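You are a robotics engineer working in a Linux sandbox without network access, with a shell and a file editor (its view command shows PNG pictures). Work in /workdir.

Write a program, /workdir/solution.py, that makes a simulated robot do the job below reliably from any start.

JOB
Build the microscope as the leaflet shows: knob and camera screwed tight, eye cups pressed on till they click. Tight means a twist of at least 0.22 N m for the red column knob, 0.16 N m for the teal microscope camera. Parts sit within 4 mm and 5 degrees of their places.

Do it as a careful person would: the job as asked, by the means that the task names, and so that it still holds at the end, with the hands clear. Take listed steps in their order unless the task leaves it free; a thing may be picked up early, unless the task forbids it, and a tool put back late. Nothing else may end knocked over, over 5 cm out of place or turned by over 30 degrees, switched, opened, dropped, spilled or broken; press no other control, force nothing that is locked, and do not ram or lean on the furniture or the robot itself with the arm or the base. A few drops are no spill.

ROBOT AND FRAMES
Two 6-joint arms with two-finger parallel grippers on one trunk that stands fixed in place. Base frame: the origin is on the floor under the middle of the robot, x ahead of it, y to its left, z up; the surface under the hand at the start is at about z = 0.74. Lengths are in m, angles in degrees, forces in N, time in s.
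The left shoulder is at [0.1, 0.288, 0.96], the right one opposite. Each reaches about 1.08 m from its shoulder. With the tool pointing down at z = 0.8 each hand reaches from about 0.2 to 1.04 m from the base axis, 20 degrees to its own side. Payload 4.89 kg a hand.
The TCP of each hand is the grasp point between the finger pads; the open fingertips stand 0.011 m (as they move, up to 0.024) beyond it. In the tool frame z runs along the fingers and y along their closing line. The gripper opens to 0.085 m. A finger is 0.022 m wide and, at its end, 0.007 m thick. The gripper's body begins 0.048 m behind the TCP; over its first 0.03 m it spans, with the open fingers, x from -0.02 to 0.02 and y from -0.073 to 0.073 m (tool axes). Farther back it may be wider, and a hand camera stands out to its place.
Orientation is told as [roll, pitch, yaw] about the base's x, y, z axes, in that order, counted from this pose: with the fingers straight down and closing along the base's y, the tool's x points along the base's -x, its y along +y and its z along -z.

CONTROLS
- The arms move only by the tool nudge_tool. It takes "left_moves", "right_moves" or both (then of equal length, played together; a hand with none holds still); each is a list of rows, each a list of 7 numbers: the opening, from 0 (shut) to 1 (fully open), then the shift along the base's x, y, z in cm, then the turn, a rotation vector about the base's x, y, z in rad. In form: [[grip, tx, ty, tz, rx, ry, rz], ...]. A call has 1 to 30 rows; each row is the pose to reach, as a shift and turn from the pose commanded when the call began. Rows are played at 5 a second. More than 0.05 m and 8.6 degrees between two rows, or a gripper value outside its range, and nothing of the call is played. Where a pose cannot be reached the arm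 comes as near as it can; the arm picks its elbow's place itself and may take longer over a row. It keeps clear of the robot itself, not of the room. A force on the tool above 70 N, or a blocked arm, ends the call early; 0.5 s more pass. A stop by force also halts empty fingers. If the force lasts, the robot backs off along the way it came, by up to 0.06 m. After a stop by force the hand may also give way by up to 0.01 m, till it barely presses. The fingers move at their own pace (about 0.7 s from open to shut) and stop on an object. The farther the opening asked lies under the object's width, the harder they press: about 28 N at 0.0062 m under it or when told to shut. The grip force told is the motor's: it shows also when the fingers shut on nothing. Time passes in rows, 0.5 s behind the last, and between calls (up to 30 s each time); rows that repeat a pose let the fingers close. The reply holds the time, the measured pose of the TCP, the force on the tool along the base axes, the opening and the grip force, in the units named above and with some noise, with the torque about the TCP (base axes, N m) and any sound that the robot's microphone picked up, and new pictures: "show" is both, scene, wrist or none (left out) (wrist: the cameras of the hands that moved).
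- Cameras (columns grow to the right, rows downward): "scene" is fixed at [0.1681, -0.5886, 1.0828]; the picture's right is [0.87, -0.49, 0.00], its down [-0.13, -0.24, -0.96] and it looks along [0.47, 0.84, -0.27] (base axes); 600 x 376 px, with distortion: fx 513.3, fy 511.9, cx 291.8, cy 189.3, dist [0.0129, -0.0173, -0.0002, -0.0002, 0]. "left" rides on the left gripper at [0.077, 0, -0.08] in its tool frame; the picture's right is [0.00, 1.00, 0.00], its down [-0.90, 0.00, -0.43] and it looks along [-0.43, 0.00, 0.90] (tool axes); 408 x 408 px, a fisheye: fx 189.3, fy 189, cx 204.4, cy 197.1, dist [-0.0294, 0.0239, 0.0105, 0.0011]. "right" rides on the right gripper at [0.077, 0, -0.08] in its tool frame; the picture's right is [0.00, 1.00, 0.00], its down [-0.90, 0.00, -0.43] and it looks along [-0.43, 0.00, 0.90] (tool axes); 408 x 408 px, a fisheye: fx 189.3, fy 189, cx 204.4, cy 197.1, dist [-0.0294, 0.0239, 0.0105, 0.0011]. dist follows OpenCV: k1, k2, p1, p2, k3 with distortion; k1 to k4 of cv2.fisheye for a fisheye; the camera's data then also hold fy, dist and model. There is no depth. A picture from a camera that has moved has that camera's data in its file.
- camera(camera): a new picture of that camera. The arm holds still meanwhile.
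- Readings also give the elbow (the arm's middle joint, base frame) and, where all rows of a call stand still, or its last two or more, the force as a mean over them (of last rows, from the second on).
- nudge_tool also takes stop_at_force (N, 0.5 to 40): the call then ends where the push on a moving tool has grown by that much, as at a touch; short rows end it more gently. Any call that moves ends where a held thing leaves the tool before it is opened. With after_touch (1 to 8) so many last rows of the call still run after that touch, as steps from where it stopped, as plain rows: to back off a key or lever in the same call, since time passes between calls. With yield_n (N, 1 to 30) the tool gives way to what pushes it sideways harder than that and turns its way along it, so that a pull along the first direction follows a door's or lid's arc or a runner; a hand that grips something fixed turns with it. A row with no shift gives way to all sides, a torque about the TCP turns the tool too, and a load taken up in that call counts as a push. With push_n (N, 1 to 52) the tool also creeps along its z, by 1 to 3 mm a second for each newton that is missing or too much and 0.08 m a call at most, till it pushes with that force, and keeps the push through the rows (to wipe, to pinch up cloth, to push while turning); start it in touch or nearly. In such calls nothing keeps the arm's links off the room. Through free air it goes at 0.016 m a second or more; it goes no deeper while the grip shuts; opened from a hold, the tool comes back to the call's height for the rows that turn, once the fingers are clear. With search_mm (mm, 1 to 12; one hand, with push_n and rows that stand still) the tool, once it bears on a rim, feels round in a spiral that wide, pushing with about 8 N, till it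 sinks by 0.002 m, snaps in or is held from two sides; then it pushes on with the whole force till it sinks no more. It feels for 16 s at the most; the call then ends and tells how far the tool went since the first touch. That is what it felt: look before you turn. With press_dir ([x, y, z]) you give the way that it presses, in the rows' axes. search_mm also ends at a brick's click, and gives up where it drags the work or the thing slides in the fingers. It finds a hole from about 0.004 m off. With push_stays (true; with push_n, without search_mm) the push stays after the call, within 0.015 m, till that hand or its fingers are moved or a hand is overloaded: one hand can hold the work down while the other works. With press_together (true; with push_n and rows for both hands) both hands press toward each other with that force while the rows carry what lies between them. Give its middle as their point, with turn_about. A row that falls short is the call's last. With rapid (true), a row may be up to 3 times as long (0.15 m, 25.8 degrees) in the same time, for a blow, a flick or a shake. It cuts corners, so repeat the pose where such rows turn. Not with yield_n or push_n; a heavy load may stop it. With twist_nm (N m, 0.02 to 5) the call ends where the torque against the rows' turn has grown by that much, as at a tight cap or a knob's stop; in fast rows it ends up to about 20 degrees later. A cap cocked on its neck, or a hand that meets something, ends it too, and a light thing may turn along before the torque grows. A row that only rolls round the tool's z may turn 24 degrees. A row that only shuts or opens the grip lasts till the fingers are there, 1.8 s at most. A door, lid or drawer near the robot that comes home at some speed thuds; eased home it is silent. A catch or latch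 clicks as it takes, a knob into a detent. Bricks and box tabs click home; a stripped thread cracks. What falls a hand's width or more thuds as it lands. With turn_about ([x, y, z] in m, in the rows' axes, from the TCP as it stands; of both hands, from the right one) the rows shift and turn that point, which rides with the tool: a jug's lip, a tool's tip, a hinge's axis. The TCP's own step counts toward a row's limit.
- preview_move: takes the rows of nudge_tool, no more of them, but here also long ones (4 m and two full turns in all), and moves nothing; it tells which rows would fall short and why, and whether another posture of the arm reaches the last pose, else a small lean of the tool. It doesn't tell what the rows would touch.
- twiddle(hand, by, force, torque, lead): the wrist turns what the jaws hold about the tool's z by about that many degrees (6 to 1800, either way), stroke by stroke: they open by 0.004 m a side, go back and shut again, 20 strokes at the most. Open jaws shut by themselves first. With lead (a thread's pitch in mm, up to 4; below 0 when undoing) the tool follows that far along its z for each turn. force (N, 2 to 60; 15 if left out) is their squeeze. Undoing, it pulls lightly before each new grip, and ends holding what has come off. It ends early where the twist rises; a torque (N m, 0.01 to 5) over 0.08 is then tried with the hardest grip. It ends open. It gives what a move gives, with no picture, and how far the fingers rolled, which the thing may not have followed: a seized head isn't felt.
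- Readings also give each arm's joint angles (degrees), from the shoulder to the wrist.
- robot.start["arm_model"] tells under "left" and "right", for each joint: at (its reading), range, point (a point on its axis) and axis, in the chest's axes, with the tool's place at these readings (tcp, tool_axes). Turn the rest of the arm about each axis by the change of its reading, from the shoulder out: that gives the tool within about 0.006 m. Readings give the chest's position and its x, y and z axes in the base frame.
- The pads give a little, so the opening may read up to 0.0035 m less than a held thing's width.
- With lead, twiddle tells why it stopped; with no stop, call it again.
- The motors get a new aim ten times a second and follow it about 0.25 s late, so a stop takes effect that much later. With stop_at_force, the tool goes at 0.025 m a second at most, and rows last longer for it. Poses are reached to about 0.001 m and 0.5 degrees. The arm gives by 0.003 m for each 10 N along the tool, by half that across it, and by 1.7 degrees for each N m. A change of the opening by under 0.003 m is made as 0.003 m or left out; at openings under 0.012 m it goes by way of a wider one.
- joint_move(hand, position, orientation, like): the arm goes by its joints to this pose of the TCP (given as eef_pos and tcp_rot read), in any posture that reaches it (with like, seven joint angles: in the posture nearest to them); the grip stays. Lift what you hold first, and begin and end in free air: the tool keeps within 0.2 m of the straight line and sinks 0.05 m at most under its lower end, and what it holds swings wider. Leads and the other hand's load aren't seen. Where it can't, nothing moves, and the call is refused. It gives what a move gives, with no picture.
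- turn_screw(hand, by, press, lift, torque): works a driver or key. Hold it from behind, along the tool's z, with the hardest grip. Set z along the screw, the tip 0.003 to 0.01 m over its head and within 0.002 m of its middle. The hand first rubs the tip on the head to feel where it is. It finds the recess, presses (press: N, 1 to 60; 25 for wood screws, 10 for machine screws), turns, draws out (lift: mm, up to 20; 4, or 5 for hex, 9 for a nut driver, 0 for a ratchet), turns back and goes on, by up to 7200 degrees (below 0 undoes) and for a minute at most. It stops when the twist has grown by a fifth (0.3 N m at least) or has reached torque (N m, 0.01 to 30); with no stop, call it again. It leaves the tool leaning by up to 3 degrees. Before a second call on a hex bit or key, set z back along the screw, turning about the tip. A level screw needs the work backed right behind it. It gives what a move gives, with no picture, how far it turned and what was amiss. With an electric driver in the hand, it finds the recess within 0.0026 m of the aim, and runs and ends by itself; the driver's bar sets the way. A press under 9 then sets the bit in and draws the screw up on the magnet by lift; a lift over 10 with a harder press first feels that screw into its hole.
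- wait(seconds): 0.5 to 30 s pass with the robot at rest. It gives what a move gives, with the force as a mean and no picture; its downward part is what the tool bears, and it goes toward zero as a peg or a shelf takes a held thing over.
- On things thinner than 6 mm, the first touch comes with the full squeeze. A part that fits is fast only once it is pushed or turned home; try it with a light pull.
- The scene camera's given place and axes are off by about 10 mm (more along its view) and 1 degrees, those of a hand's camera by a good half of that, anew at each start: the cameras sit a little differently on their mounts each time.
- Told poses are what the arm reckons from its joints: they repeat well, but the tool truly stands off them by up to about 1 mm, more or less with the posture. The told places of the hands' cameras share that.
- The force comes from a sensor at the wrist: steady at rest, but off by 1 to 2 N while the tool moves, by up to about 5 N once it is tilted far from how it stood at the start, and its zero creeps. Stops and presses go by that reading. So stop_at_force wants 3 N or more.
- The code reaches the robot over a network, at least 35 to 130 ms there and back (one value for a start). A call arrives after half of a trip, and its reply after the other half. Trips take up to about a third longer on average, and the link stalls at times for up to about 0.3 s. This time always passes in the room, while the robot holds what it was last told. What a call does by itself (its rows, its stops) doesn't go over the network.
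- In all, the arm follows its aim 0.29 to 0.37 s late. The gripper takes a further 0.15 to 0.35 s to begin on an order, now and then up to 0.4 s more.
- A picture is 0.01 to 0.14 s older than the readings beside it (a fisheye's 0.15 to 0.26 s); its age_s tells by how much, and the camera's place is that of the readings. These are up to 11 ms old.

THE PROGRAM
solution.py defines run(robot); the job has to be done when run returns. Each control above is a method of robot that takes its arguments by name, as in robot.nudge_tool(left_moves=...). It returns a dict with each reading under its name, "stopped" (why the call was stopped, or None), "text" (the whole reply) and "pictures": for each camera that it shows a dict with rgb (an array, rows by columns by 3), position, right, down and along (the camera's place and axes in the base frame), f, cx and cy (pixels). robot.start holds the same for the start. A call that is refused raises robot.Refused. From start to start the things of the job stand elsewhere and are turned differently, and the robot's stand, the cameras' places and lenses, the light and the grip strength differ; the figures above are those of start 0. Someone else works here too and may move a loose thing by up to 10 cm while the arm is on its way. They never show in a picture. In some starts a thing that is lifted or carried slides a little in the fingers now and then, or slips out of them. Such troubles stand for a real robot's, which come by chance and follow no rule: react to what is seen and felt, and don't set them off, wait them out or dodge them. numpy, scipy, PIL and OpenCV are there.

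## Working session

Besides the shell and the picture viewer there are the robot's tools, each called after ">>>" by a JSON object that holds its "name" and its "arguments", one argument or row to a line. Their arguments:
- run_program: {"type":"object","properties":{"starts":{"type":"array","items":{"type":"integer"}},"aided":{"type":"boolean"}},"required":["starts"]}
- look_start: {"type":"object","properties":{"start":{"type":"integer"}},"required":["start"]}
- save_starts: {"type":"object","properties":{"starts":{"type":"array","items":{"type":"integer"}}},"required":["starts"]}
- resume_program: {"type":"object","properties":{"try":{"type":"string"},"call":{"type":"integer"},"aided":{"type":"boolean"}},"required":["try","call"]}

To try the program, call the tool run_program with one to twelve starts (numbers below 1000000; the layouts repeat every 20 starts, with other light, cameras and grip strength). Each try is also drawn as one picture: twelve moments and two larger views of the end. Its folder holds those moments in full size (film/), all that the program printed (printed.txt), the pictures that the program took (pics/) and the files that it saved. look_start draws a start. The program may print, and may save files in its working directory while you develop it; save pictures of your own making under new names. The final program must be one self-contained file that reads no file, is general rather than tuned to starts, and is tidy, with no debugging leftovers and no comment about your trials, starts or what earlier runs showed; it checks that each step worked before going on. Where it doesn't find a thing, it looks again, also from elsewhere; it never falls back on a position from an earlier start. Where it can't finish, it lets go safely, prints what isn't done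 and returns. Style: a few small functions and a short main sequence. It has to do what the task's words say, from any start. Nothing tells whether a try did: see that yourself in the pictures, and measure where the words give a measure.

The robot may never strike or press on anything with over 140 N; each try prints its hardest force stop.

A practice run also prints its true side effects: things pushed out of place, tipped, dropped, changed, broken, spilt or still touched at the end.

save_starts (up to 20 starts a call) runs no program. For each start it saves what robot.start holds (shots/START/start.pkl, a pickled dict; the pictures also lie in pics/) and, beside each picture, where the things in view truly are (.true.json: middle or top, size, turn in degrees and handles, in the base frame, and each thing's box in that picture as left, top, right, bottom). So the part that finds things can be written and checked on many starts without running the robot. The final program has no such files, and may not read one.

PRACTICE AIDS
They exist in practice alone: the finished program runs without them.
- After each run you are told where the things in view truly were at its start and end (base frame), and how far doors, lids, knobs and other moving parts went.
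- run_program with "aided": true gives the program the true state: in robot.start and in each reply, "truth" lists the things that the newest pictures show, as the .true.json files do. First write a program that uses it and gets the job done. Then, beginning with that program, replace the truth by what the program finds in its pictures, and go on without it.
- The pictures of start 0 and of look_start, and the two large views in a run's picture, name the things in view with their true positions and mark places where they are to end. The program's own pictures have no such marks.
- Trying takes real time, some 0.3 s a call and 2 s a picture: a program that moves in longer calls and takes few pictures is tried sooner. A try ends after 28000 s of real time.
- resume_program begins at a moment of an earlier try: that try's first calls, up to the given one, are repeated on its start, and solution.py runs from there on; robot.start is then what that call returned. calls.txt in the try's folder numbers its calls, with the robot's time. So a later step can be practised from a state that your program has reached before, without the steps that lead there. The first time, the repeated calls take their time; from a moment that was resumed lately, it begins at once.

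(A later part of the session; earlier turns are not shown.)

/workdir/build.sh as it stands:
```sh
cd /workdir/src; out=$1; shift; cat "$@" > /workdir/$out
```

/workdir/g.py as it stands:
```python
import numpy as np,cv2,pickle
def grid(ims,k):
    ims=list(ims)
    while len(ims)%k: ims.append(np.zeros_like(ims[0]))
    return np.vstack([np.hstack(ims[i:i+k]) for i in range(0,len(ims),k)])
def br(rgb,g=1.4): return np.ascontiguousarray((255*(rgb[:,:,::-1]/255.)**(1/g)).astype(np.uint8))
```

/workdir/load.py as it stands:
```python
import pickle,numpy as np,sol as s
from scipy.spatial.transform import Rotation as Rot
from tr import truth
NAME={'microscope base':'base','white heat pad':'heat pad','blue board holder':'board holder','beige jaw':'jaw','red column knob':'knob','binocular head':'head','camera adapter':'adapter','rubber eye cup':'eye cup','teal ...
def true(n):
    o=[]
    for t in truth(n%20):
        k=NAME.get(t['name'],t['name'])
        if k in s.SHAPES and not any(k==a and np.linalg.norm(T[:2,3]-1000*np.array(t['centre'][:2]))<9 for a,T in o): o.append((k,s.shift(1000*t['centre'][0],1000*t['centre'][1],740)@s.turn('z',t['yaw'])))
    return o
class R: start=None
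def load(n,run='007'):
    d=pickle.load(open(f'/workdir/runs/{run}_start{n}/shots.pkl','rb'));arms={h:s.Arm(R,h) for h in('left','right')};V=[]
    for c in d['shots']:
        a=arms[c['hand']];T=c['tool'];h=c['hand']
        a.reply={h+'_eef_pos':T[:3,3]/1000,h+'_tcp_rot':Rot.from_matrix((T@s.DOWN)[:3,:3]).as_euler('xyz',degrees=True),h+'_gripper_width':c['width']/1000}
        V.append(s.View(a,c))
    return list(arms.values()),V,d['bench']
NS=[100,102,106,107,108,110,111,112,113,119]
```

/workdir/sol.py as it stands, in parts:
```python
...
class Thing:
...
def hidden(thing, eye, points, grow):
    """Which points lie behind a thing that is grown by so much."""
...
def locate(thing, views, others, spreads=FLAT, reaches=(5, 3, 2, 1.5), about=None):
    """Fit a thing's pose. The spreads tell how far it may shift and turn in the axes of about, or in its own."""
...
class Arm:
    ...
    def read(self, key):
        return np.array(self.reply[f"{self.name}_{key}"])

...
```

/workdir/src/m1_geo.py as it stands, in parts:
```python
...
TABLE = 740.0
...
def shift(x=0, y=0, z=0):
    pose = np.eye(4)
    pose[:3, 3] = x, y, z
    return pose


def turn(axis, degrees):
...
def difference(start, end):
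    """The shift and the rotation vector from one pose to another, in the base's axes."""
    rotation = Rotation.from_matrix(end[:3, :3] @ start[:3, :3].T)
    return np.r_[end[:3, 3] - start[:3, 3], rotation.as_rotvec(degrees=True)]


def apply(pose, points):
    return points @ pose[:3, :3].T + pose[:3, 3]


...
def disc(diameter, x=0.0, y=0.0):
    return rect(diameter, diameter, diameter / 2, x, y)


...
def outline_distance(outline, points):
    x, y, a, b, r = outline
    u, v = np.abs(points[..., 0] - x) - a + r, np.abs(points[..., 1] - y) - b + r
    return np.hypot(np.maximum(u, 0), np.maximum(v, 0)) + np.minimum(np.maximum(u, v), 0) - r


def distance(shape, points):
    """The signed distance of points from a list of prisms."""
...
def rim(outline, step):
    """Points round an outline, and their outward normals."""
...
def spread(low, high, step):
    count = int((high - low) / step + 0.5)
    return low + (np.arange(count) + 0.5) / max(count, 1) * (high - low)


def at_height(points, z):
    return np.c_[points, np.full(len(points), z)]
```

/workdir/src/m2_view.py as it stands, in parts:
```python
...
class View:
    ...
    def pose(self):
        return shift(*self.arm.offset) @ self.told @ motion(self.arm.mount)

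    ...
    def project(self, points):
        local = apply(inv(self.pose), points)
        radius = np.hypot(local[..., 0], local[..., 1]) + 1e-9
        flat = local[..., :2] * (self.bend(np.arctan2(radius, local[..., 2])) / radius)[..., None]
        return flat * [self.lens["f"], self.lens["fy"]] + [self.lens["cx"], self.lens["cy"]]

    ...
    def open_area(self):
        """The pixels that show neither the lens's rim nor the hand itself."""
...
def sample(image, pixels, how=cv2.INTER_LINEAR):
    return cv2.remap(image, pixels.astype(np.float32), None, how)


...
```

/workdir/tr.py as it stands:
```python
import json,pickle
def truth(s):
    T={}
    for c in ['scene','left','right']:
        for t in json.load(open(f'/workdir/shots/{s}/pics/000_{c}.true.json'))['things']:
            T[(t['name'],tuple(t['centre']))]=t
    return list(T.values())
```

```bash
cd /workdir; export OMP_NUM_THREADS=1 OPENBLAS_NUM_THREADS=1; cat > t_col.py <<'EOF'
from load import *
from g import *
M=pickle.load(open('mounts2.pkl','rb'));C={}
for n in NS:
    arms,V,B=load(n);T=[s.Thing(k,P) for k,P in true(n)]
    for a in arms:a.mount,a.offset=M[n,a.name]
    for v in V:
        r,g,b=v.smooth.transpose(2,0,1);m=(g>1.25*r)&(g>1.05*b)&(g>25)&v.open_area;mat=np.median(v.smooth[m],0);eye=v.pose[:3,3]
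        C.setdefault('matabs',[]).append(mat[None])
        def add(k,P):
            if not len(P):return
            uv=v.project(P)[None];ok=s.sample(v.open_area.astype(np.uint8),uv,0)[0]>0
            ok&=np.linalg.norm(P-eye,axis=1)<550
            for o in T: ok[ok]=~s.hidden(o,eye,P[ok],-0.3)
            C.setdefault(k,[]).append(s.sample(v.smooth,uv)[0][ok]/mat)
        for t in T:
            for p in t.shape:
                x,y,a,b,_=p.outline;G=np.stack(np.meshgrid(s.spread(x-a,x+a,3),s.spread(y-b,y+b,3)),-1).reshape(-1,2)
                G=s.at_height(G,p.top-0.01);ok=s.outline_distance(p.outline,G)<-2
                for h in p.holes: ok&=s.outline_distance(h,G)>1.5
                add(p.colour+' top'+(' '+t.name if p.colour=='metal' else ''),s.apply(t.pose@p.at,G[ok]))
                if p.top-p.bottom>10: add(p.colour+' side',s.apply(t.pose@p.at,s.at_height(s.rim(p.outline,6)[0],(p.top+p.bottom)/2)))
            if t.name in('head','long spacer','zoom body'): add('mat',s.apply(t.pose,s.at_height(s.rim(s.disc(130 if t.name=='head' else 90),10)[0],0)))
im=np.zeros((900,900,3),np.uint8)
for k,c in sorted(C.items()):
    c=np.vstack(c)
    if not len(c):continue
    l=np.log(c);f=np.c_[l[:,1],l[:,0]-l[:,1],l[:,2]-l[:,1]]
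    print(f'{k:22}',len(c),*[np.percentile(f[:,i],[3,20,50,80,97]).round(2) for i in range(3)])
EOF
python3 t_col.py
```

```text
beige side             1302 [-0.81 -0.55 -0.35 -0.17  0.01] [0.33 0.4  0.47 0.53 0.56] [-0.54 -0.37 -0.29 -0.21 -0.12]
beige top              1411 [-0.14 -0.01  0.15  0.27  0.43] [0.49 0.54 0.57 0.59 0.61] [-0.37 -0.33 -0.3  -0.25 -0.2 ]
black side             9586 [-1.87 -1.42 -0.91 -0.45 -0.06] [-0.1   0.05  0.14  0.35  0.43] [-0.19 -0.03  0.04  0.1   0.18]
black top              33876 [-1.49 -1.2  -1.01 -0.76 -0.26] [0.12 0.26 0.36 0.42 0.82] [-0.04  0.05  0.11  0.22  0.59]
blue side              1968 [-1.44 -1.07 -0.67 -0.37  0.04] [-0.86 -0.46 -0.17 -0.07  0.  ] [0.17 0.28 0.42 0.53 0.64]
blue top               25485 [-0.96 -0.86 -0.62 -0.09  0.4 ] [-0.17 -0.14 -0.11 -0.07 -0.01] [0.41 0.51 0.62 0.71 0.75]
glass top              4949 [-1.22 -1.   -0.81 -0.45  0.72] [0.26 0.33 0.37 0.4  0.44] [0.21 0.33 0.5  0.62 0.73]
grey side              7920 [-1.38 -0.94 -0.64 -0.33 -0.08] [0.09 0.15 0.21 0.34 0.4 ] [-0.04  0.08  0.12  0.17  0.25]
grey top               370545 [-0.56 -0.34 -0.19  0.02  0.18] [0.33 0.36 0.37 0.38 0.4 ] [0.18 0.21 0.22 0.24 0.26]
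mat                    6241 [-0.39 -0.17 -0.03  0.07  0.2 ] [-0.02 -0.01  0.    0.01  0.12] [-0.03 -0.01  0.01  0.02  0.05]
matabs                 140 [4.33 4.55 4.72 4.83 4.92] [-0.43 -0.42 -0.39 -0.36 -0.32] [-0.26 -0.25 -0.21 -0.19 -0.13]
metal side             3076 [-0.71 -0.47 -0.25 -0.05  0.29] [-0.11 -0.05  0.14  0.36  0.41] [-0.06 -0.02  0.05  0.19  0.24]
metal top adapter      3366 [-1.08 -0.65 -0.18  0.32  0.78] [0.27 0.33 0.37 0.4  0.45] [0.06 0.16 0.24 0.37 0.65]
metal top base         1820 [-0.26 -0.11  0.03  0.39  0.88] [0.38 0.4  0.42 0.44 0.47] [-0.    0.06  0.1   0.17  0.22]
metal top zoom body    9570 [-0.98 -0.39 -0.03  0.56  0.99] [0.34 0.38 0.41 0.44 0.47] [0.01 0.11 0.2  0.27 0.58]
red side               755 [-1.61 -1.19 -0.72 -0.42 -0.21] [0.5  0.68 0.83 1.13 1.36] [-0.25 -0.07 -0.    0.03  0.06]
red top                5599 [-0.86 -0.69 -0.47 -0.23  0.02] [0.89 1.07 1.22 1.38 1.5 ] [0.   0.05 0.11 0.15 0.18]
white side             6856 [-0.65 -0.25 -0.    0.21  0.42] [0.22 0.3  0.35 0.38 0.42] [-0.08  0.05  0.11  0.14  0.16]
white top              92210 [-0.05  0.38  0.59  0.7   0.82] [0.37 0.4  0.41 0.42 0.43] [0.12 0.13 0.15 0.16 0.18]
```

```bash
cd /workdir/src && cat > m2c_find.py <<'EOF'


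# ---------------------------------------------------------------- finding things by their colours

# The mean and spread of log green, log red/green and log blue/green, all counted from the bench mat's.
COLOURS = {"mat": ((0, 0, 0), (0.6, 0.08, 0.08)), "black": ((-1.2, 0.28, 0.1), (0.5, 0.25, 0.25)),
           "white": ((0.7, 0.4, 0.14), (0.45, 0.1, 0.1)), "grey": ((-0.2, 0.37, 0.22), (0.4, 0.1, 0.08)),
           "blue": ((-0.5, -0.12, 0.62), (0.7, 0.15, 0.18)), "teal": ((0, -0.08, 0.35), (0.5, 0.14, 0.12)),
           "beige": ((0.1, 0.54, -0.3), (0.5, 0.13, 0.13)), "red": ((-0.5, 1.2, 0.1), (0.6, 0.35, 0.2)),
           "glass": ((-0.6, 0.37, 0.5), (0.7, 0.12, 0.22)), "metal": ((0, 0.38, 0.18), (0.9, 0.13, 0.2))}
CELL = 2.5


def greenish(view):
    red, green, blue = view.smooth.transpose(2, 0, 1)
    return (green > 1.25 * red) & (green > 1.05 * blue) & (green > 25) & view.open_area


def likeness(view):
    """How well each pixel matches each colour."""
    logs = np.log(view.smooth) @ np.float32([[0, 1, 0], [1, -1, -1], [0, 0, 1]])
    logs -= np.median(logs[greenish(view)], 0)
    return {name: view.open_area * np.exp(-0.5 * (((logs - np.float32(mean)) / np.float32(width)) ** 2).sum(2))
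            for name, (mean, width) in COLOURS.items()}


def grid(xs, ys, z):
    return np.stack(np.meshgrid(xs, ys, [z], indexing="ij"), -1)[:, :, 0]


def find_bench(views):
    """The bench top's frame: at its front left corner, with x into the depth and y to the left."""
    cells = grid(np.arange(-300, 1700, 4.0), np.arange(-1700, 1200, 4.0), TABLE)
    votes, looks = np.zeros((2, *cells.shape[:2]))
    for view in views:
        pixels, weight = view.project(cells), norm(cells - view.pose[:3, 3], axis=2) ** -4
        votes += weight * sample(greenish(view).astype(np.float32), pixels)
        looks += weight * sample(view.open_area.astype(np.float32), pixels)
    mat = cv2.morphologyEx((votes > 0.5 * looks).astype(np.uint8), cv2.MORPH_OPEN, np.ones((5, 5)))
    _, labels, sizes, _ = cv2.connectedComponentsWithStats(cv2.dilate(mat, np.ones((11, 11))))
    points = cells[(labels == 1 + sizes[1:, 4].argmax()) & (mat > 0)][:, :2]
    _, (depth, length), angle = cv2.minAreaRect(points.astype(np.float32))
    frame = turn("z", (angle + 90 * (depth > length) + 90) % 180 - 90)
    local = points @ frame[:2, :2]
    return frame @ shift(local[:, 0].min(), local[:, 1].max(), TABLE)


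class Chart:
    """What some views say about the colours at each height over a patch of the bench."""

    def __init__(self, views, frame, depth, length):
        self.views, self.frame, self.maps = views, frame, [likeness(view) for view in views]
        self.cells = grid(np.arange(0, depth, CELL), np.arange(0, length, CELL), 0)
        self.places = apply(frame, self.cells)
        self.sights, self.layers = functools.cache(self.sights), functools.cache(self.layer)

    def sights(self, z):
        found = []
        for view in self.views:
            pixels = view.project(self.places + [0, 0, z]).astype(np.float32)
            range_ = norm(self.places - view.pose[:3, 3], axis=2).astype(np.float32)
            found.append((pixels, sample(view.open_area.astype(np.float32), pixels) * (400 / range_) ** 3))
        return found

    def layer(self, colour, z):
        seen = [(sample(maps[colour], pixels), weight) for maps, (pixels, weight) in zip(self.maps, self.sights(z))]
        power = 3 if colour == "mat" else 1
        mean = sum(weight * value ** power for value, weight in seen) / (sum(weight for _, weight in seen) + 0.02)
        return np.pad(mean ** (1 / power), 100)

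    def match(self, probes, yaw):
        """The geometric mean, over groups of probes, of how well they match, for each place."""
        rows, columns = self.cells.shape[:2]
        score = 1.0
        for colour, points in probes.items():
            steps = np.rint(apply(turn("z", yaw), points) / CELL).astype(int) + [100, 100, 0]
            score *= sum(self.layers(colour, 2 * z)[i:i + rows, j:j + columns]
                         for (i, j, _), z in zip(steps, np.rint(points[:, 2] / 2))) / len(points)
        return score ** (1 / len(probes))

    def search(self, thing, others, count=1):
        """The best scores and poses for a thing that stands on the bench beside the others."""
        probes, period = probes_of(thing), 360 // FOLDS.get(thing.name, 1)
        yaws = np.arange(0, period, min(15, 400 / thing.radius))
        scores = np.array([self.match(probes, yaw) for yaw in yaws])
        best, found = scores.max(0), []
        for other in others:
            near = norm(self.places - other.pose[:3, 3], axis=2) < other.radius + 10
            best[near] *= distance(other.shape, apply(inv(other.pose), self.places[near] + [0, 0, 7])) > 10
        for _ in range(count):
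            i, j = np.unravel_index(best.argmax(), best.shape)
            found.append((best[i, j], self.frame @ shift(*self.cells[i, j]) @ turn("z", yaws[scores[:, i, j].argmax()])))
            best[norm(self.cells - self.cells[i, j], axis=2) < 30] = 0
        return found


FOLDS = {"heat pad": 2, "board holder": 2, "jaw": 2, "zoom body": 2, "long spacer": 4, "short spacer": 4, "camera": 4,
         "knob": 24, "eyepiece": 24, "eye cup": 24, "adapter": 24}


def probes_of(thing):
    """Points on a thing's upper faces, by colour, and on the bare mat round it."""
    span = spread(-thing.radius - 10, thing.radius + 10, 1.5)
    flat, faces = grid(span, span, 0).reshape(-1, 3), {}
    for prism in thing.shape:
        top = apply(prism.at, flat + [0, 0, prism.top])
        inside = distance([prism._replace(top=prism.top + 9, bottom=prism.top - 9)], top) < -1
        if prism.at[2, 2] > 0.5:
            faces.setdefault(prism.colour, []).append(top[inside & (distance(thing.shape, top + [0, 0, 0.5]) > 0.45)])
    faces = {colour: np.vstack(points) for colour, points in faces.items()}
    total = sum(map(len, faces.values()))
    gap = np.min([distance(thing.shape, flat + [0, 0, z]) for z in (1, 20, 35, 50)], 0)
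    faces = {colour: points for colour, points in faces.items() if len(points) > 0.1 * total}
    faces["mat"] = flat[(gap > 4) & (gap < 8)]
    return {colour: np.random.default_rng(0).permutation(points)[:60] for colour, points in faces.items()}
EOF
cd /workdir; sh build.sh sol.py m1_geo.py m1b_parts.py m2_view.py m2b_fit.py m2c_find.py m3_arm.py; export OMP_NUM_THREADS=1 OPENBLAS_NUM_THREADS=1; cat > t_find.py <<'EOF'
from load import *
from g import *
import time,sys
M=pickle.load(open('mounts.pkl','rb'));ims=[]
ORDER=['base','focus arm','ring light','zoom body','head','heat pad','board holder','knob','camera','jaw','long spacer','eyepiece','short spacer','adapter','eye cup']
for n in NS:
    arms,V,B=load(n);T=true(n)
    for a in arms:a.mount=M[n,a.name]
    t=time.time();B2=s.find_bench(V);d=s.difference(B,B2);B0=s.find_bench(V[:2]);print(n,d.round(),s.difference(B0,B2).round(),round(time.time()-t,1))
    C=s.Chart(V,B2@s.shift(0,-1050),720,1050);F=[];out=[]
    im=cv2.cvtColor((C.layers('mat',0)[100:-100,100:-100]*255).astype(np.uint8),cv2.COLOR_GRAY2BGR)
    for k in ORDER:
        c=2 if k in('jaw','eyepiece','eye cup') else 1
        r=C.search(s.Thing(k,s.SAME),F,c+1);e=[]
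        for sc,P in r[:c]:
            F.append(s.Thing(k,P));D=[s.difference(P,Q) for a,Q in T if a==k]
            if D:
                d=min(D,key=lambda d:np.abs(d[:2]).sum());p=360/s.FOLDS.get(k,1);e.append(f'{np.hypot(*d[:2]):.0f}/{abs((d[5]+p/2)%p-p/2) if p>15 else 0:.0f}')
            for q in s.apply(np.linalg.inv(C.frame)@P,F[-1].points)/s.CELL: 
                if 0<=q[0]<im.shape[0] and 0<=q[1]<im.shape[1]: im[int(q[0]+.5)%im.shape[0],int(q[1]+.5)%im.shape[1]]=(0,0,255)
        out.append(k[:5]+' '+','.join(f'{x[0]*100:.0f}' for x in r)+' '+','.join(e))
    print('  ',' | '.join(out),round(time.time()-t,1));im[::40,::5]=(0,200,0);im[::5,20::40]=(0,200,0);ims.append(im[::-1,::-1])
cv2.imwrite('v/t.png',grid(ims,4))
EOF
python3 t_find.py
```

```text
100 [3. 2. 0. 0. 0. 0.] [0. 0. 0. 0. 0. 0.] 1.8
   base 73,71 0/1 | focus 65,65 384/110 | ring  66,60 2/0 | zoom  73,64 0/0 | head 76,62 196/76 | heat  55,54 62/65 | board 58,50 1/0 | knob 71,56 0/0 | camer 66,41  | jaw 68,59,41 2/8,11/8 | long  60,60 194/20 | eyepi 54,52,40 3/0,3/0 | short 59,59 4/0 | adapt 68,52 1/0 | eye c 59,56,52 3/0,382/0 18.1
102 [10. -7.  0.  0.  0.  0.] [0. 0. 0. 0. 0. 0.] 1.9
   base 75,74 4/2 | focus 70,67 366/116 | ring  62,62 15/21 | zoom  70,69 2/1 | head 74,67 232/102 | heat  59,54 69/16 | board 66,60 1/1 | knob 64,54 6/0 | camer 70,39  | jaw 72,63,46 3/2,10/2 | long  62,62 681/19 | eyepi 62,61,36 2/0,4/0 | short 58,57 465/44 | adapt 55,53 213/0 | eye c 59,52,52 1/0,80/0 19.1
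106 [-2.  3.  0.  0.  0.  0.] [4. 0. 0. 0. 0. 0.] 1.7
   base 75,75 2/1 | focus 68,64 373/53 | ring  62,62 2/2 | zoom  65,62 2/1 | head 73,63 110/108 | heat  67,55 18/7 | board 64,57 1/4 | knob 75,54 2/0 | camer 70,39  | jaw 69,67,43 1/1,3/3 | long  60,56 535/0 | eyepi 61,59,39 0/0,0/0 | short 60,54 594/1 | adapt 70,51 2/0 | eye c 60,59,52 2/0,303/0 20.0
107 [  3. -38.   0.   0.   0.   0.] [4. 4. 0. 0. 0. 0.] 2.4
   base 74,74 1/0 | focus 69,68 390/130 | ring  64,61 9/9 | zoom  64,64 329/69 | head 74,66 225/146 | heat  66,57 18/5 | board 66,55 1/1 | knob 74,56 2/0 | camer 68,39  | jaw 67,67,44 2/3,2/1 | long  57,56 497/32 | eyepi 60,56,42 2/0,2/0 | short 59,56 262/28 | adapt 68,52 4/0 | eye c 62,58,50 122/0,0/0 22.6
108 [15.  3.  0.  0.  0.  0.] [0. 0. 0. 0. 0. 0.] 2.7
   base 77,76 35/94 | focus 71,70 287/126 | ring  65,64 79/126 | zoom  69,62 1/0 | head 75,67 161/139 | heat  72,57 18/18 | board 57,56 2/1 | knob 67,55 2/0 | camer 60,36  | jaw 73,70,45 0/5,3/3 | long  61,60 435/1 | eyepi 58,51,43 1/0,0/0 | short 57,56 1/11 | adapt 63,56 1/0 | eye c 59,57,52 1/0,205/0 20.3
110 [11. -1.  0.  0.  0. -0.] [0. 0. 0. 0. 0. 0.] 1.8
   base 76,74 41/78 | focus 70,65 374/25 | ring  63,59 78/132 | zoom  71,65 2/1 | head 73,65 132/72 | heat  67,56 22/17 | board 63,54 1/4 | knob 69,55 1/0 | camer 61,36  | jaw 71,63,43 1/1,3/3 | long  59,58 559/8 | eyepi 62,57,41 1/0,1/0 | short 61,59 92/32 | adapt 63,51 1/0 | eye c 59,59,55 117/0,2/0 16.7
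111 [17. -8.  0.  0.  0. -1.] [0. 4. 0. 0. 0. 0.] 1.7
   base 74,72 34/94 | focus 65,63 424/141 | ring  59,59 831/57 | zoom  67,63 3/4 | head 71,62 236/129 | heat  61,58 215/68 | board 61,53 2/2 | knob 75,55 3/0 | camer 67,42  | jaw 65,64,42 2/2,2/1 | long  57,57 403/7 | eyepi 64,61,39 1/0,2/0 | short 59,55 2/7 | adapt 70,49 2/0 | eye c 62,58,50 2/0,340/0 20.3
112 [18.  7.  0.  0.  0.  0.] [ 5. -3.  0.  0.  0. -0.] 1.9
   base 74,74 3/0 | focus 64,64 353/85 | ring  60,59 80/153 | zoom  74,64 2/1 | head 71,61 143/149 | heat  58,54 48/89 | board 61,56 1/0 | knob 67,54 0/0 | camer 67,37  | jaw 68,64,48 1/6,3/2 | long  59,58 214/25 | eyepi 60,58,41 1/0,3/0 | short 60,57 3/2 | adapt 76,51 1/0 | eye c 57,56,54 257/0,3/0 21.2
113 [6. 6. 0. 0. 0. 0.] [-2.  0.  0.  0.  0.  0.] 4.3
   base 73,73 1/179 | focus 68,68 337/13 | ring  61,60 2/1 | zoom  71,63 2/7 | head 72,64 141/61 | heat  60,58 286/38 | board 61,55 1/1 | knob 71,55 1/0 | camer 71,42  | jaw 70,64,46 1/2,0/0 | long  63,63 473/33 | eyepi 59,58,36 2/0,2/0 | short 60,56 4/9 | adapt 72,48 1/0 | eye c 60,51,51 2/0,538/0 27.3
119 [18.  3.  0.  0.  0. -1.] [ 3.  0.  0.  0.  0. -0.] 2.2
   base 75,71 5/1 | focus 68,64 465/139 | ring  64,58 16/18 | zoom  73,64 2/0 | head 69,62 198/105 | heat  64,59 25/30 | board 66,57 2/2 | knob 73,56 1/0 | camer 66,39  | jaw 70,70,41 4/2,1/4 | long  60,59 489/15 | eyepi 60,56,41 2/0,3/0 | short 55,55 3/11 | adapt 69,52 2/0 | eye c 60,60,49 2/0,323/0 16.4
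```

View /workdir/v/t.png

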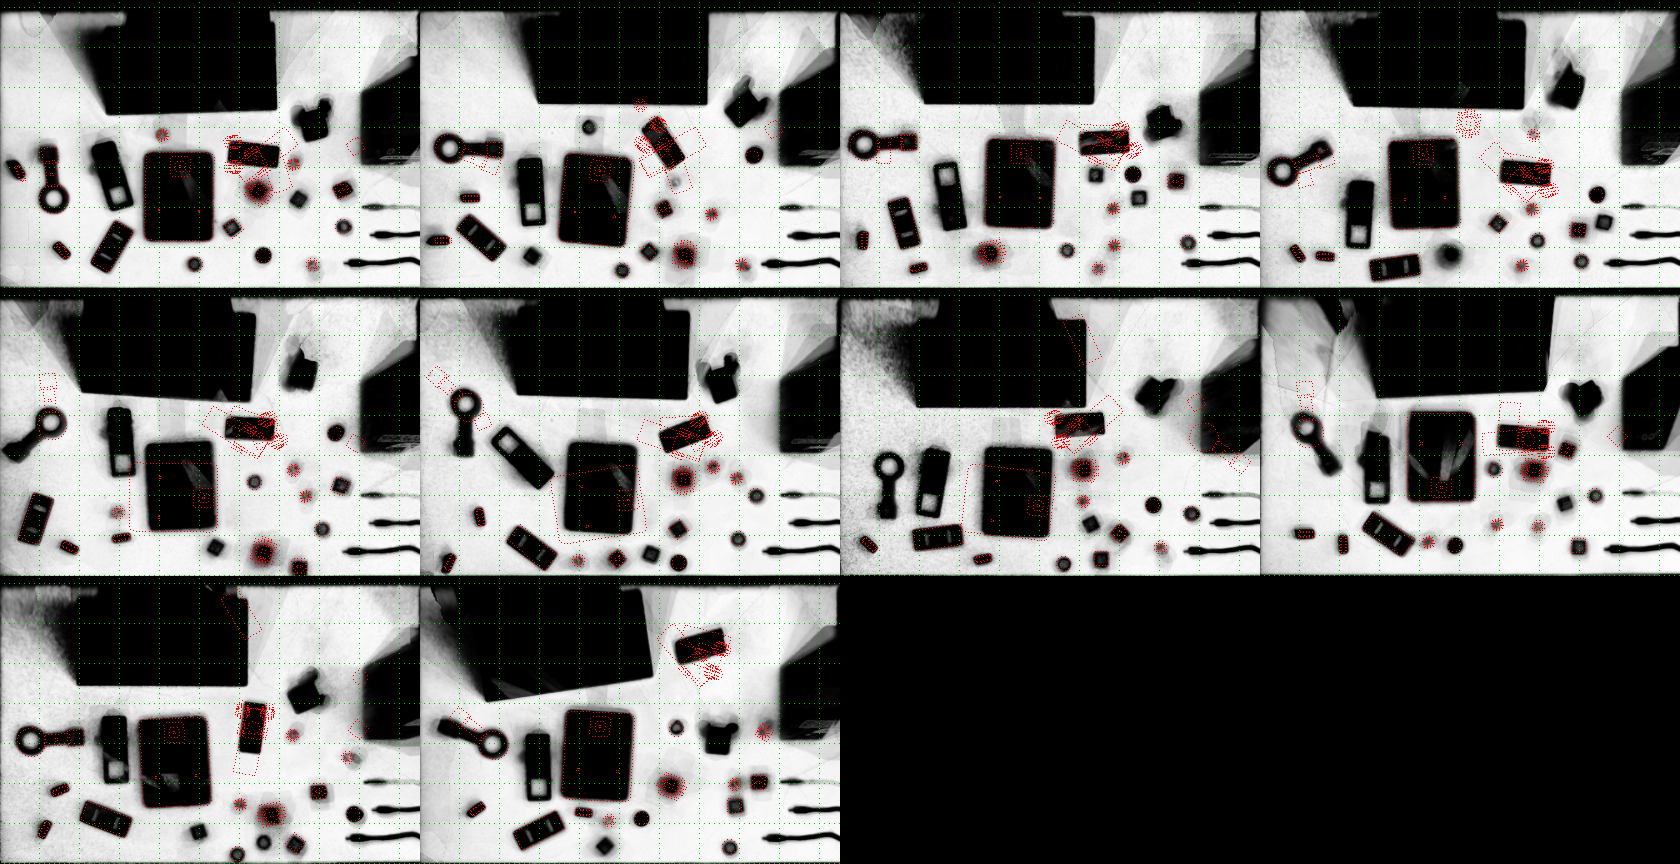

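```bash
cd /workdir; export OMP_NUM_THREADS=1 OPENBLAS_NUM_THREADS=1; cat > t_dbg.py <<'EOF'
from load import *
from g import *
M=pickle.load(open('mounts.pkl','rb'));ims=[]
n=100;arms,V,B=load(n);T=true(n)
for a in arms:a.mount=M[n,a.name]
B2=s.find_bench(V);C=s.Chart(V,B2@s.shift(0,-1050),720,1050)
for k,P in T:
    o=[]
    for c,p in s.probes_of(s.Thing(k,P)).items():
        q=np.rint(s.apply(np.linalg.inv(C.frame)@P,p)/s.CELL).astype(int)+100
        v=[C.layers(c,2*np.rint(z/2))[i,j] for (i,j,_),z in zip(q,p[:,2])];o.append((c,len(p),np.percentile(v,[10,50,90]).round(2),np.unique(p[:,2].round())[:5]))
    print(k,o)
for c,z in(('black',40),('black',14),('white',18),('white',50),('mat',40),('grey',18)): ims.append((C.layers(c,z)[100:-100,100:-100]*255).astype(np.uint8)[::-1,::-1])
cv2.imwrite('v/t.png',grid(ims,3))
EOF
python3 t_dbg.py
```

```text
base [('grey', 60, array([0.59, 0.82, 0.89]), array([18., 48.])), ('mat', 60, array([0.44, 0.77, 0.87]), array([0.]))]
heat pad [('white', 60, array([0.85, 0.94, 0.96]), array([8.])), ('mat', 60, array([0.42, 0.78, 0.88]), array([0.]))]
board holder [('blue', 60, array([0.51, 0.65, 0.7 ]), array([12.])), ('mat', 60, array([0.05, 0.61, 0.8 ]), array([0.]))]
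jaw [('beige', 60, array([0.57, 0.8 , 0.85]), array([19., 25.])), ('mat', 60, array([0.  , 0.57, 0.76]), array([0.]))]
jaw [('beige', 60, array([0.61, 0.85, 0.89]), array([19., 25.])), ('mat', 60, array([0.04, 0.64, 0.91]), array([0.]))]
long spacer [('black', 60, array([0.35, 0.45, 0.57]), array([40.])), ('mat', 60, array([0.11, 0.69, 0.81]), array([0.]))]
ring light [('black', 60, array([0.54, 0.69, 0.78]), array([ 9., 11., 28.])), ('mat', 60, array([0.03, 0.79, 0.95]), array([0.]))]
focus arm [('white', 60, array([0.36, 0.77, 0.85]), array([18., 50.])), ('mat', 60, array([0.02, 0.39, 0.76]), array([0.]))]
short spacer [('black', 60, array([0.31, 0.41, 0.54]), array([22.])), ('mat', 60, array([0.26, 0.8 , 0.89]), array([0.]))]
zoom body [('white', 60, array([0.46, 0.66, 0.81]), array([74.])), ('metal', 60, array([0.76, 0.79, 0.83]), array([84.])), ('mat', 60, array([0.62, 0.75, 0.87]), array([0.]))]
head [('white', 60, array([0.08, 0.54, 0.75]), array([28.])), ('mat', 60, array([0.01, 0.56, 0.85]), array([0.]))]
eyepiece [('black', 60, array([0.15, 0.26, 0.37]), array([40., 48.])), ('glass', 60, array([0.35, 0.56, 0.79]), array([49.])), ('mat', 60, array([0.62, 0.74, 0.81]), array([0.]))]
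eyepiece [('black', 60, array([0.24, 0.28, 0.41]), array([40., 48.])), ('glass', 60, array([0.56, 0.61, 0.68]), array([49.])), ('mat', 60, array([0.66, 0.81, 0.88]), array([0.]))]
adapter [('metal', 60, array([0.65, 0.75, 0.82]), array([37., 43.])), ('glass', 60, array([0.43, 0.53, 0.62]), array([43.])), ('mat', 60, array([0.69, 0.85, 0.92]), array([0.]))]
knob [('red', 60, array([0.67, 0.77, 0.85]), array([16.])), ('mat', 60, array([0.35, 0.73, 0.87]), array([0.]))]
eye cup [('black', 56, array([0.26, 0.52, 0.6 ]), array([15.])), ('mat', 60, array([0.18, 0.75, 0.93]), array([0.]))]
```

View /workdir/v/t.png

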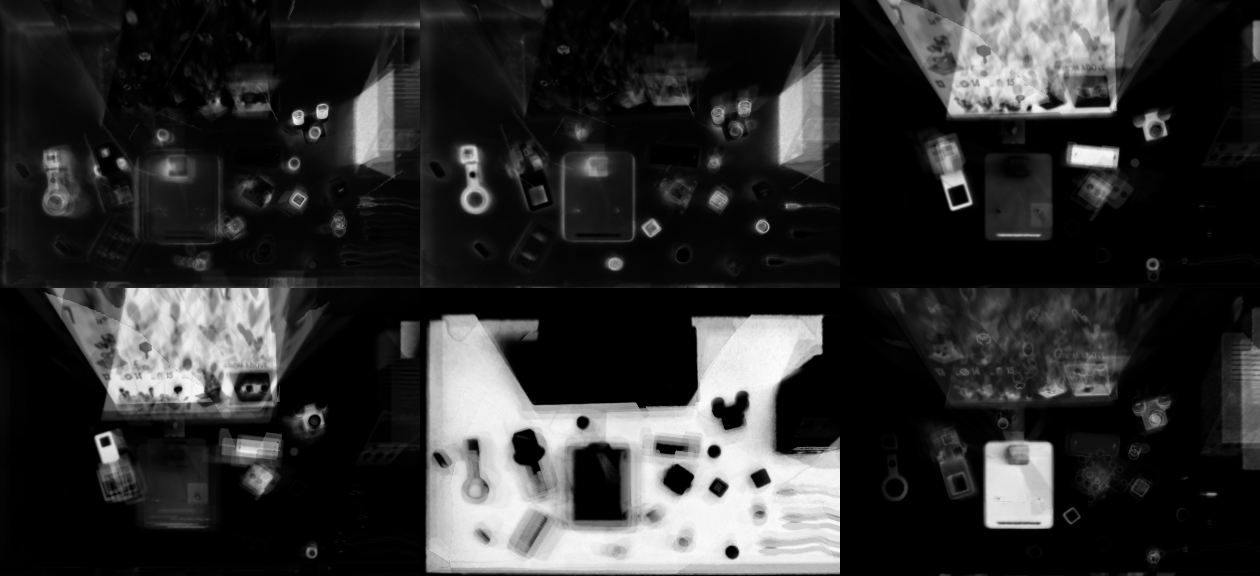

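```bash
cd /workdir/src && python3 - <<'EOF'
s=open('m2c_find.py').read()
i=s.index('class Chart:');j=s.index('    def search(')
s=s[:i]+'''class Chart:
    """What some views say about the colours at each height over a patch of the bench."""

    def __init__(self, views, frame, depth, length):
        self.views, self.frame, self.maps = views, frame, [likeness(view) for view in views]
        self.cells = grid(np.arange(0, depth, CELL), np.arange(0, length, CELL), 0)
        self.places = apply(frame, self.cells)
        self.weights = [np.float32((400 / norm(self.places - view.pose[:3, 3], axis=2)) ** 3) for view in views]
        self.pixels, self.layer = functools.lru_cache(8)(self.pixels), functools.cache(self.layer)

    def pixels(self, z):
        return [view.project(self.places + [0, 0, z]).astype(np.float32) for view in self.views]

    def layer(self, colour, z):
        """The log of the chance that a point at this height has the colour, is "solid", or shows the "mat" behind it."""
        power, total, looks = (3 if colour in ("mat", "solid") else 1), 0, 0.02
        for view, maps, weight, pixels in zip(self.views, self.maps, self.weights, self.pixels(z)):
            total += weight * sample(maps.get(colour, maps["mat"]), pixels) ** power
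            looks += weight * sample(view.open_area.astype(np.float32), pixels)
        chance = (total / looks) ** (1 / power)
        return np.log(0.05 + np.pad(1 - chance if colour == "solid" else chance, 100))

    def match(self, probes, yaw):
        """How well the probes match at each place, from 0 to 1."""
        (rows, columns), score = self.cells.shape[:2], 0
        for colour, points in probes.items():
            steps = np.rint(apply(turn("z", yaw), points) / CELL).astype(int) + 100
            score += sum(self.layer(colour, 4 * z)[i:i + rows, j:j + columns]
                         for (i, j, _), z in zip(steps, np.rint(points[:, 2] / 4))) / len(points)
        return np.exp(score / len(probes))

'''+s[j:]
i=s.index('def probes_of')
s=s[:i]+'''def probes_of(thing):
    """Points on a thing's upper faces by colour, points in it, and points round it through which the mat shows."""
    rng, faces, solid = np.random.default_rng(0), {}, []
    for prism in thing.shape:
        x, y, a, b, _ = prism.outline
        points = rng.uniform([x - a, y - b, prism.bottom], [x + a, y + b, prism.top], (600, 3))
        top = apply(prism.at, at_height(points[:, :2], prism.top))
        keep = distance([prism._replace(bottom=-999, top=999)], top) < -1
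        top = top[keep & (distance(thing.shape, top + [0, 0, 0.5]) > 0.4)][:30]
        if min(a, b) > 4.5 and len(top):
            faces.setdefault(prism.colour, []).append(top)
            solid.append(top if prism.colour in ("metal", "glass") else apply(prism.at, points[keep][:30]))
    low, high = thing.points.min(0) - 12, thing.points.max(0) + 12
    points = rng.uniform([low[0], low[1], -20], [high[0], high[1], min(high[2], 70)], (6000, 3)).clip([-999, -999, 0])
    gap, beneath = distance(thing.shape, points), [points * [1, 1, 0] + [0, 0, z] for z in (1, 20, 35, 50)]
    free = (gap > 6) & (gap < 14) & (np.min([distance(thing.shape, p) for p in beneath], 0) > 6 - 0.3 * points[:, 2])
    faces.update(solid=solid, mat=[points[free]])
    return {colour: rng.permutation(np.vstack(found))[:90 if colour == "mat" else 45] for colour, found in faces.items()}
'''
open('m2c_find.py','w').write(s)
EOF
cd /workdir; sh build.sh sol.py m1_geo.py m1b_parts.py m2_view.py m2b_fit.py m2c_find.py m3_arm.py; export OMP_NUM_THREADS=1 OPENBLAS_NUM_THREADS=1; sed -i "s/C.layers('mat',0)\[100:-100,100:-100\]\*255/np.exp(C.layer('mat',0))[100:-100,100:-100]*240/; s/print(n,d.round(),s.difference(B0,B2).round(),round(time.time()-t,1))/print(n,end='')/" t_find.py; python3 t_find.py
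```

```text
100   base 63,59 3/1 | focus 72,69 4/1 | ring  75,53 4/0 | zoom  75,53 0/0 | head 54,41 16/4 | heat  94,60 3/3 | board 80,49 1/0 | knob 90,67 0/0 | camer 83,36  | jaw 84,70,46 2/5,3/8 | long  68,59 3/6 | eyepi 69,66,50 2/0,3/0 | short 69,67 0/0 | adapt 79,48 1/0 | eye c 70,66,65 280/0,3/0 28.8
102   base 63,59 2/0 | focus 72,69 0/1 | ring  76,52 2/2 | zoom  76,54 2/1 | head 51,41 17/4 | heat  94,67 2/2 | board 83,50 1/1 | knob 83,68 1/0 | camer 85,35  | jaw 85,74,50 1/2,0/2 | long  68,59 4/10 | eyepi 77,74,45 2/0,2/0 | short 68,67 1/9 | adapt 82,48 1/0 | eye c 68,67,59 82/0,3/0 34.0
106   base 63,59 3/4 | focus 73,70 3/0 | ring  75,52 4/2 | zoom  67,50 1/4 | head 44,41 3/3 | heat  94,59 3/0 | board 81,49 1/3 | knob 91,67 2/0 | camer 86,35  | jaw 84,79,47 1/1,0/9 | long  67,58 4/13 | eyepi 74,72,46 0/0,0/0 | short 68,67 594/5 | adapt 82,50 2/0 | eye c 72,67,65 164/0,2/0 34.3
107   base 64,57 4/2 | focus 72,70 2/1 | ring  77,51 3/0 | zoom  66,53 2/6 | head 54,41 17/2 | heat  94,59 3/1 | board 84,51 2/1 | knob 91,66 3/0 | camer 85,36  | jaw 82,79,48 1/3,1/1 | long  68,61 3/6 | eyepi 72,70,47 2/0,1/0 | short 70,69 2/3 | adapt 76,49 2/0 | eye c 70,69,69 121/0,171/0 33.4
108   base 62,58 4/1 | focus 72,66 2/2 | ring  70,52 2/1 | zoom  74,48 1/5 | head 51,41 14/4 | heat  94,59 1/0 | board 78,49 2/1 | knob 84,66 2/0 | camer 66,35  | jaw 85,83,49 0/8,3/3 | long  69,57 2/16 | eyepi 71,66,45 2/0,0/0 | short 67,63 3/2 | adapt 77,52 1/0 | eye c 69,67,64 3/0,119/0 38.8
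110   base 64,60 2/3 | focus 70,69 443/114 | ring  76,52 0/2 | zoom  72,54 2/1 | head 53,45 15/3 | heat  57,57 392/61 | board 82,49 2/2 | knob 88,66 1/0 | camer 78,36  | jaw 86,75,51 1/1,0/16 | long  68,58 2/0 | eyepi 75,73,50 1/0,1/0 | short 69,67 3/5 | adapt 76,48 1/0 | eye c 68,68,66 117/0,2/0 39.2
111   base 62,58 2/1 | focus 75,68 0/1 | ring  73,55 2/2 | zoom  71,46 1/1 | head 43,42 13/1 | heat  91,59 1/1 | board 80,50 1/2 | knob 92,64 1/0 | camer 84,35  | jaw 80,79,48 2/1,2/2 | long  68,59 1/10 | eyepi 77,74,44 1/0,2/0 | short 69,62 2/3 | adapt 81,49 2/0 | eye c 71,68,67 2/0,340/0 44.3
112   base 64,63 45/93 | focus 70,66 1/2 | ring  72,53 2/1 | zoom  75,48 2/1 | head 44,41 4/2 | heat  92,60 0/2 | board 82,48 1/0 | knob 85,69 3/0 | camer 85,36  | jaw 84,80,50 1/6,1/2 | long  68,54 2/1 | eyepi 74,72,46 1/0,1/0 | short 69,67 3/14 | adapt 86,54 1/0 | eye c 73,63,63 131/0,3/0 29.5
113   base 63,58 2/179 | focus 71,71 355/174 | ring  74,53 4/1 | zoom  73,47 1/2 | head 51,43 14/3 | heat  64,60 23/2 | board 78,50 2/1 | knob 90,66 2/0 | camer 87,36  | jaw 83,80,54 2/2,0/0 | long  69,58 1/1 | eyepi 73,72,47 2/0,2/0 | short 70,64 4/3 | adapt 83,49 1/0 | eye c 68,65,62 2/0,72/0 26.3
119   base 62,60 3/3 | focus 72,61 3/1 | ring  76,55 5/0 | zoom  75,46 1/0 | head 52,39 10/0 | heat  85,55 2/1 | board 83,50 2/2 | knob 88,66 4/0 | camer 84,36  | jaw 84,83,51 3/2,1/4 | long  71,58 1/2 | eyepi 72,72,54 1/0,2/0 | short 68,64 2/5 | adapt 80,48 2/0 | eye c 70,69,69 244/0,323/0 22.5
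```

```bash
cd /workdir/src && python3 - <<'EOF'
s=open('m2c_find.py').read()
i=s.index('    def search(');j=s.index('FOLDS = ')
s=s[:i]+'''    def guesses(self, thing, others):
        """Likely poses of a thing that stands on the bench beside the others, with their scores, best first."""
        probes, period = probes_of(thing), 360 // FOLDS.get(thing.name, 1)
        yaws = np.arange(0, period, min(15, 500 / thing.radius))
        scores = np.array([self.match(probes, yaw) for yaw in yaws])
        for other in others:
            near = norm(self.places - other.pose[:3, 3], axis=2) < other.radius + 10
            scores[:, near] *= distance(other.shape, apply(inv(other.pose), self.places[near] + [0, 0, 7])) > 10
        while True:
            k, i, j = np.unravel_index(scores.argmax(), scores.shape)
            yield scores[k, i, j], self.frame @ shift(*self.cells[i, j]) @ turn("z", yaws[k])
            alike = np.abs((yaws - yaws[k] + period / 2) % period - period / 2) <= 45
            scores[alike[:, None, None] & (norm(self.cells - self.cells[i, j], axis=2) < 25)] = 0

    def find(self, thing, others):
        """Put a thing where its colours and edges match best, and tell how well they do."""
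        results = []
        for score, thing.pose in itertools.islice(self.guesses(thing, others), 6):
            if results and score < 0.85 * results[0][2]:
                break
            views = sorted(self.views, key=lambda view: norm(view.pose[:3, 3] - thing.pose[:3, 3]))[:7]
            results.append((locate(thing, views, others, reaches=(4, 2.5, 1.5)), thing.pose, score))
        self.log=results
        share, thing.pose, score = max(results, key=lambda result: result[0] * result[2])
        return share * score


'''+s[j:]
s=s.replace("top = top[keep & (distance(thing.shape, top + [0, 0, 0.5]) > 0.4)][:30]","top = top[keep & (distance(thing.shape, top + [0, 0, 0.5]) > 0.4) & (distance(thing.shape, top + [0, 0, 9]) > 4)][:30]")
s=s.replace("CELL = 2.5","CELL = 3.0")
open('m2c_find.py','w').write(s)
EOF
cd /workdir; sh build.sh sol.py m1_geo.py m1b_parts.py m2_view.py m2b_fit.py m2c_find.py m3_arm.py; export OMP_NUM_THREADS=1 OPENBLAS_NUM_THREADS=1; cat > t_find.py <<'EOF'
from load import *
from g import *
import time,sys
M=pickle.load(open('mounts.pkl','rb'));ims=[]
ORDER=['base','heat pad','focus arm','ring light','zoom body','head','board holder','knob','camera','jaw','jaw','long spacer','eyepiece','eyepiece','short spacer','adapter','eye cup','eye cup']
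for n in [int(x) for x in sys.argv[1:]] or NS:
    arms,V,B=load(n);T=true(n)
    for a in arms:a.mount=M[n,a.name]
    t=time.time();B2=s.find_bench(V)
    C=s.Chart(V,B2@s.shift(0,-1000),660,1000);F=[];out=[]
    for k in ORDER:
        th=s.Thing(k,s.SAME);q=C.find(th,F);F.append(th);e='?'
        D=[s.difference(th.pose,Q) for a,Q in T if a==k]
        if D:
            d=min(D,key=lambda d:np.abs(d[:2]).sum());p=360/s.FOLDS.get(k,1);e=f'{np.hypot(*d[:2]):.0f}/{abs((d[5]+p/2)%p-p/2) if p>15 else 0:.0f}'
        out.append(k[:5]+' '+','.join(f'{x[2]*100:.0f}*{x[0]*100:.0f}' for x in sorted(C.log,key=lambda x:-x[0]*x[2])[:2])+' '+e)
    print(n,' | '.join(out),round(time.time()-t,1))
EOF
python3 t_find.py 100 102 106 107 108 > a.txt & python3 t_find.py 110 111 112 113 119; wait; cat a.txt
```

```text
110 base 63*72,54*31 1/1 | heat  95*77 1/0 | focus 70*74 1/0 | ring  73*79 1/1 | zoom  71*66 0/0 | head 52*30 13/0 | board 82*85 1/0 | knob 88*89 1/0 | camer 78*76 ? | jaw 89*78,77*73 1/0 | jaw 77*73 1/0 | long  68*87,58*49 1/0 | eyepi 72*60,69*59 1/0 | eyepi 69*59 0/0 | short 68*78,66*60 1/0 | adapt 74*62 1/0 | eye c 68*63,67*59 1/0 | eye c 67*59,68*33 116/0 29.0
111 base 61*64,56*23 0/1 | heat  91*83 0/0 | focus 74*78 1/0 | ring  70*71 1/0 | zoom  70*77 1/1 | head 42*71,41*19 1/1 | board 78*80 1/0 | knob 92*92 1/0 | camer 84*57 ? | jaw 85*78,84*62 1/0 | jaw 84*62 2/0 | long  67*92,58*49 0/1 | eyepi 73*65,70*59 1/0 | eyepi 70*59 1/0 | short 70*85,63*0 1/0 | adapt 78*81 1/0 | eye c 71*72,68*71 1/0 | eye c 68*71,71*0 341/0 29.9
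112 base 64*56,61*40 0/0 | heat  92*84 0/1 | focus 72*70 2/0 | ring  73*72 2/0 | zoom  74*68 1/1 | head 43*55,37*28 2/0 | board 80*69 1/0 | knob 85*83 1/0 | camer 84*54 ? | jaw 88*64,86*63 1/1 | jaw 86*63 1/1 | long  68*76 1/1 | eyepi 71*52,70*52 1/0 | eyepi 70*52 1/0 | short 69*55,66*36 1/2 | adapt 84*47 1/0 | eye c 63*64,63*61 1/0 | eye c 63*61,73*30 260/0 25.9
113 base 61*57,62*36 1/0 | heat  96*83 0/0 | focus 73*74 1/0 | ring  71*70 1/0 | zoom  73*75 1/0 | head 49*20,46*21 15/0 | board 78*74 1/0 | knob 90*95 1/0 | camer 85*79 ? | jaw 85*69,88*66 1/1 | jaw 88*66 1/1 | long  69*77 1/1 | eyepi 69*59,70*55 1/0 | eyepi 70*55 1/0 | short 70*77,65*0 1/0 | adapt 79*66 1/0 | eye c 66*63,65*57 0/0 | eye c 65*57,60*55 72/0 24.1
119 base 61*74,58*29 2/0 | heat  83*78 1/0 | focus 74*79 3/0 | ring  71*84 2/0 | zoom  74*80 0/1 | head 48*21,42*21 14/7 | board 82*80 2/0 | knob 88*86 1/0 | camer 84*62 ? | jaw 88*71,87*68 2/0 | jaw 87*68 1/0 | long  70*72 1/1 | eyepi 70*60,70*52 0/0 | eyepi 70*52 1/0 | short 67*85,63*0 1/0 | adapt 77*56 2/0 | eye c 68*74,68*61 0/0 | eye c 68*61,69*22 326/0 22.3
100 base 63*60,59*17 2/0 | heat  95*82 1/0 | focus 73*52 2/0 | ring  71*60 2/0 | zoom  74*72 1/0 | head 50*26,45*24 13/1 | board 79*64 1/0 | knob 89*85 0/0 | camer 83*83 ? | jaw 87*67,75*62 2/0 | jaw 75*62 2/1 | long  70*93 0/0 | eyepi 67*65,63*56 0/0 | eyepi 63*56 2/0 | short 67*79,67*0 1/0 | adapt 78*68 1/0 | eye c 65*69,65*56 1/0 | eye c 65*56,71*32 384/0 27.8
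102 base 62*64,54*30 1/0 | heat  93*70 0/0 | focus 76*78 1/0 | ring  75*83 2/0 | zoom  74*66 1/1 | head 52*29,44*27 13/2 | board 83*86 1/0 | knob 83*93 1/0 | camer 84*48 ? | jaw 89*75,78*68 2/0 | jaw 78*68 2/0 | long  68*81,59*26 1/0 | eyepi 70*59,73*53 2/0 | eyepi 73*53 1/0 | short 68*63,67*0 1/0 | adapt 79*58 1/0 | eye c 66*62,59*65 1/0 | eye c 59*65,60*24 366/0 29.5
106 base 62*62,60*15 1/0 | heat  94*76 1/0 | focus 74*74 1/0 | ring  72*77 1/0 | zoom  66*76 0/0 | head 43*64,38*28 1/0 | board 81*77 1/0 | knob 91*80 2/0 | camer 86*59 ? | jaw 89*71,81*69 0/0 | jaw 81*69 1/1 | long  68*81 2/1 | eyepi 70*57,71*52 1/0 | eyepi 71*52 1/0 | short 68*66,68*0 1/0 | adapt 79*64 1/0 | eye c 66*66,65*67 2/0 | eye c 65*67,72*43 303/0 26.8
107 base 62*69,58*21 0/0 | heat  94*81 1/0 | focus 74*78 1/0 | ring  75*83 1/0 | zoom  67*71 0/0 | head 53*24,47*25 15/3 | board 82*86 0/0 | knob 91*91 1/0 | camer 83*73 ? | jaw 87*74,85*69 1/1 | jaw 85*69 1/0 | long  67*84,60*41 0/0 | eyepi 71*53,68*51 1/0 | eyepi 68*51 1/0 | short 69*70,69*0 1/0 | adapt 74*47 1/0 | eye c 71*62,68*63 121/0 | eye c 68*63,64*29 1/0 25.9
108 base 61*72,58*20 1/0 | heat  93*69 2/0 | focus 74*82 2/0 | ring  67*88,58*21 1/0 | zoom  73*64 1/1 | head 50*25,43*27 15/3 | board 77*81 1/0 | knob 83*84 2/0 | camer 65*76 ? | jaw 86*69,90*62 1/0 | jaw 90*62 1/2 | long  69*82 0/1 | eyepi 63*61,69*55 1/0 | eyepi 69*55 1/0 | short 68*71,63*0 2/0 | adapt 74*70 1/0 | eye c 68*66,64*64 0/0 | eye c 64*64,68*0 206/0 22.9
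```

```bash
cd /workdir; export OMP_NUM_THREADS=1 OPENBLAS_NUM_THREADS=1; cat > t_dbg.py <<'EOF'
from load import *
from g import *
M=pickle.load(open('mounts.pkl','rb'));ims=[]
for n in (100,107):
  arms,V,B=load(n);T=true(n)
  for a in arms:a.mount=M[n,a.name]
  B2=s.find_bench(V);C=s.Chart(V,B2@s.shift(0,-1050),720,1050)
  for k,P in T:
    if k not in('head',):continue
    for c,p in s.probes_of(s.Thing(k,P)).items():
        q=np.rint(s.apply(np.linalg.inv(C.frame)@P,p)/s.CELL).astype(int)+100
        v=np.exp([C.layer(c,4*np.rint(z/4))[i,j] for (i,j,_),z in zip(q,p[:,2])]);print(c,len(p),np.percentile(v,[10,50,90]).round(2),p[np.argsort(v)[:8]].round().astype(int).tolist())
EOF
python3 t_dbg.py
```

```text
white 45 [0.05 0.05 0.66] [[-28, -19, 31], [-29, -16, 32], [-34, -18, 31], [38, -19, 31], [33, -17, 32], [33, -19, 31], [-33, -17, 32], [38, -23, 28]]
black 45 [0.11 0.35 0.66] [[36, -40, 46], [-12, 16, 52], [-37, -39, 47], [-35, -40, 46], [-35, -40, 46], [3, 10, 52], [41, -37, 48], [41, -36, 48]]
solid 45 [0.85 1.05 1.05] [[-38, -18, 58], [45, -22, 46], [18, -22, 49], [18, -25, 50], [-43, -30, 45], [-30, -31, 30], [18, -27, 42], [43, -20, 52]]
mat 90 [0.13 0.73 0.97] [[26, 21, 54], [28, 10, 42], [19, 29, 55], [-14, -1, 52], [32, -1, 57], [6, 25, 54], [18, 28, 63], [-11, 2, 56]]
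white 45 [0.05 0.05 0.52] [[-31, -27, 26], [-33, -22, 29], [-28, -25, 28], [-29, -25, 28], [38, -19, 31], [-28, -19, 31], [-29, -23, 29], [-29, -22, 29]]
black 45 [0.12 0.32 0.69] [[-43, -33, 50], [-37, -39, 47], [-35, -40, 46], [-35, -40, 46], [18, -32, 51], [17, -30, 52], [18, -31, 51], [-37, -18, 59]]
solid 45 [0.94 1.05 1.05] [[-38, -18, 58], [-30, -31, 30], [13, 27, 49], [18, -25, 50], [18, -22, 49], [45, -22, 46], [-43, -30, 45], [-41, -12, 34]]
mat 90 [0.24 0.71 1.01] [[46, 9, 39], [47, -10, 51], [28, 10, 42], [52, -14, 39], [32, -1, 57], [52, -14, 53], [43, -8, 64], [-36, 38, 0]]
```

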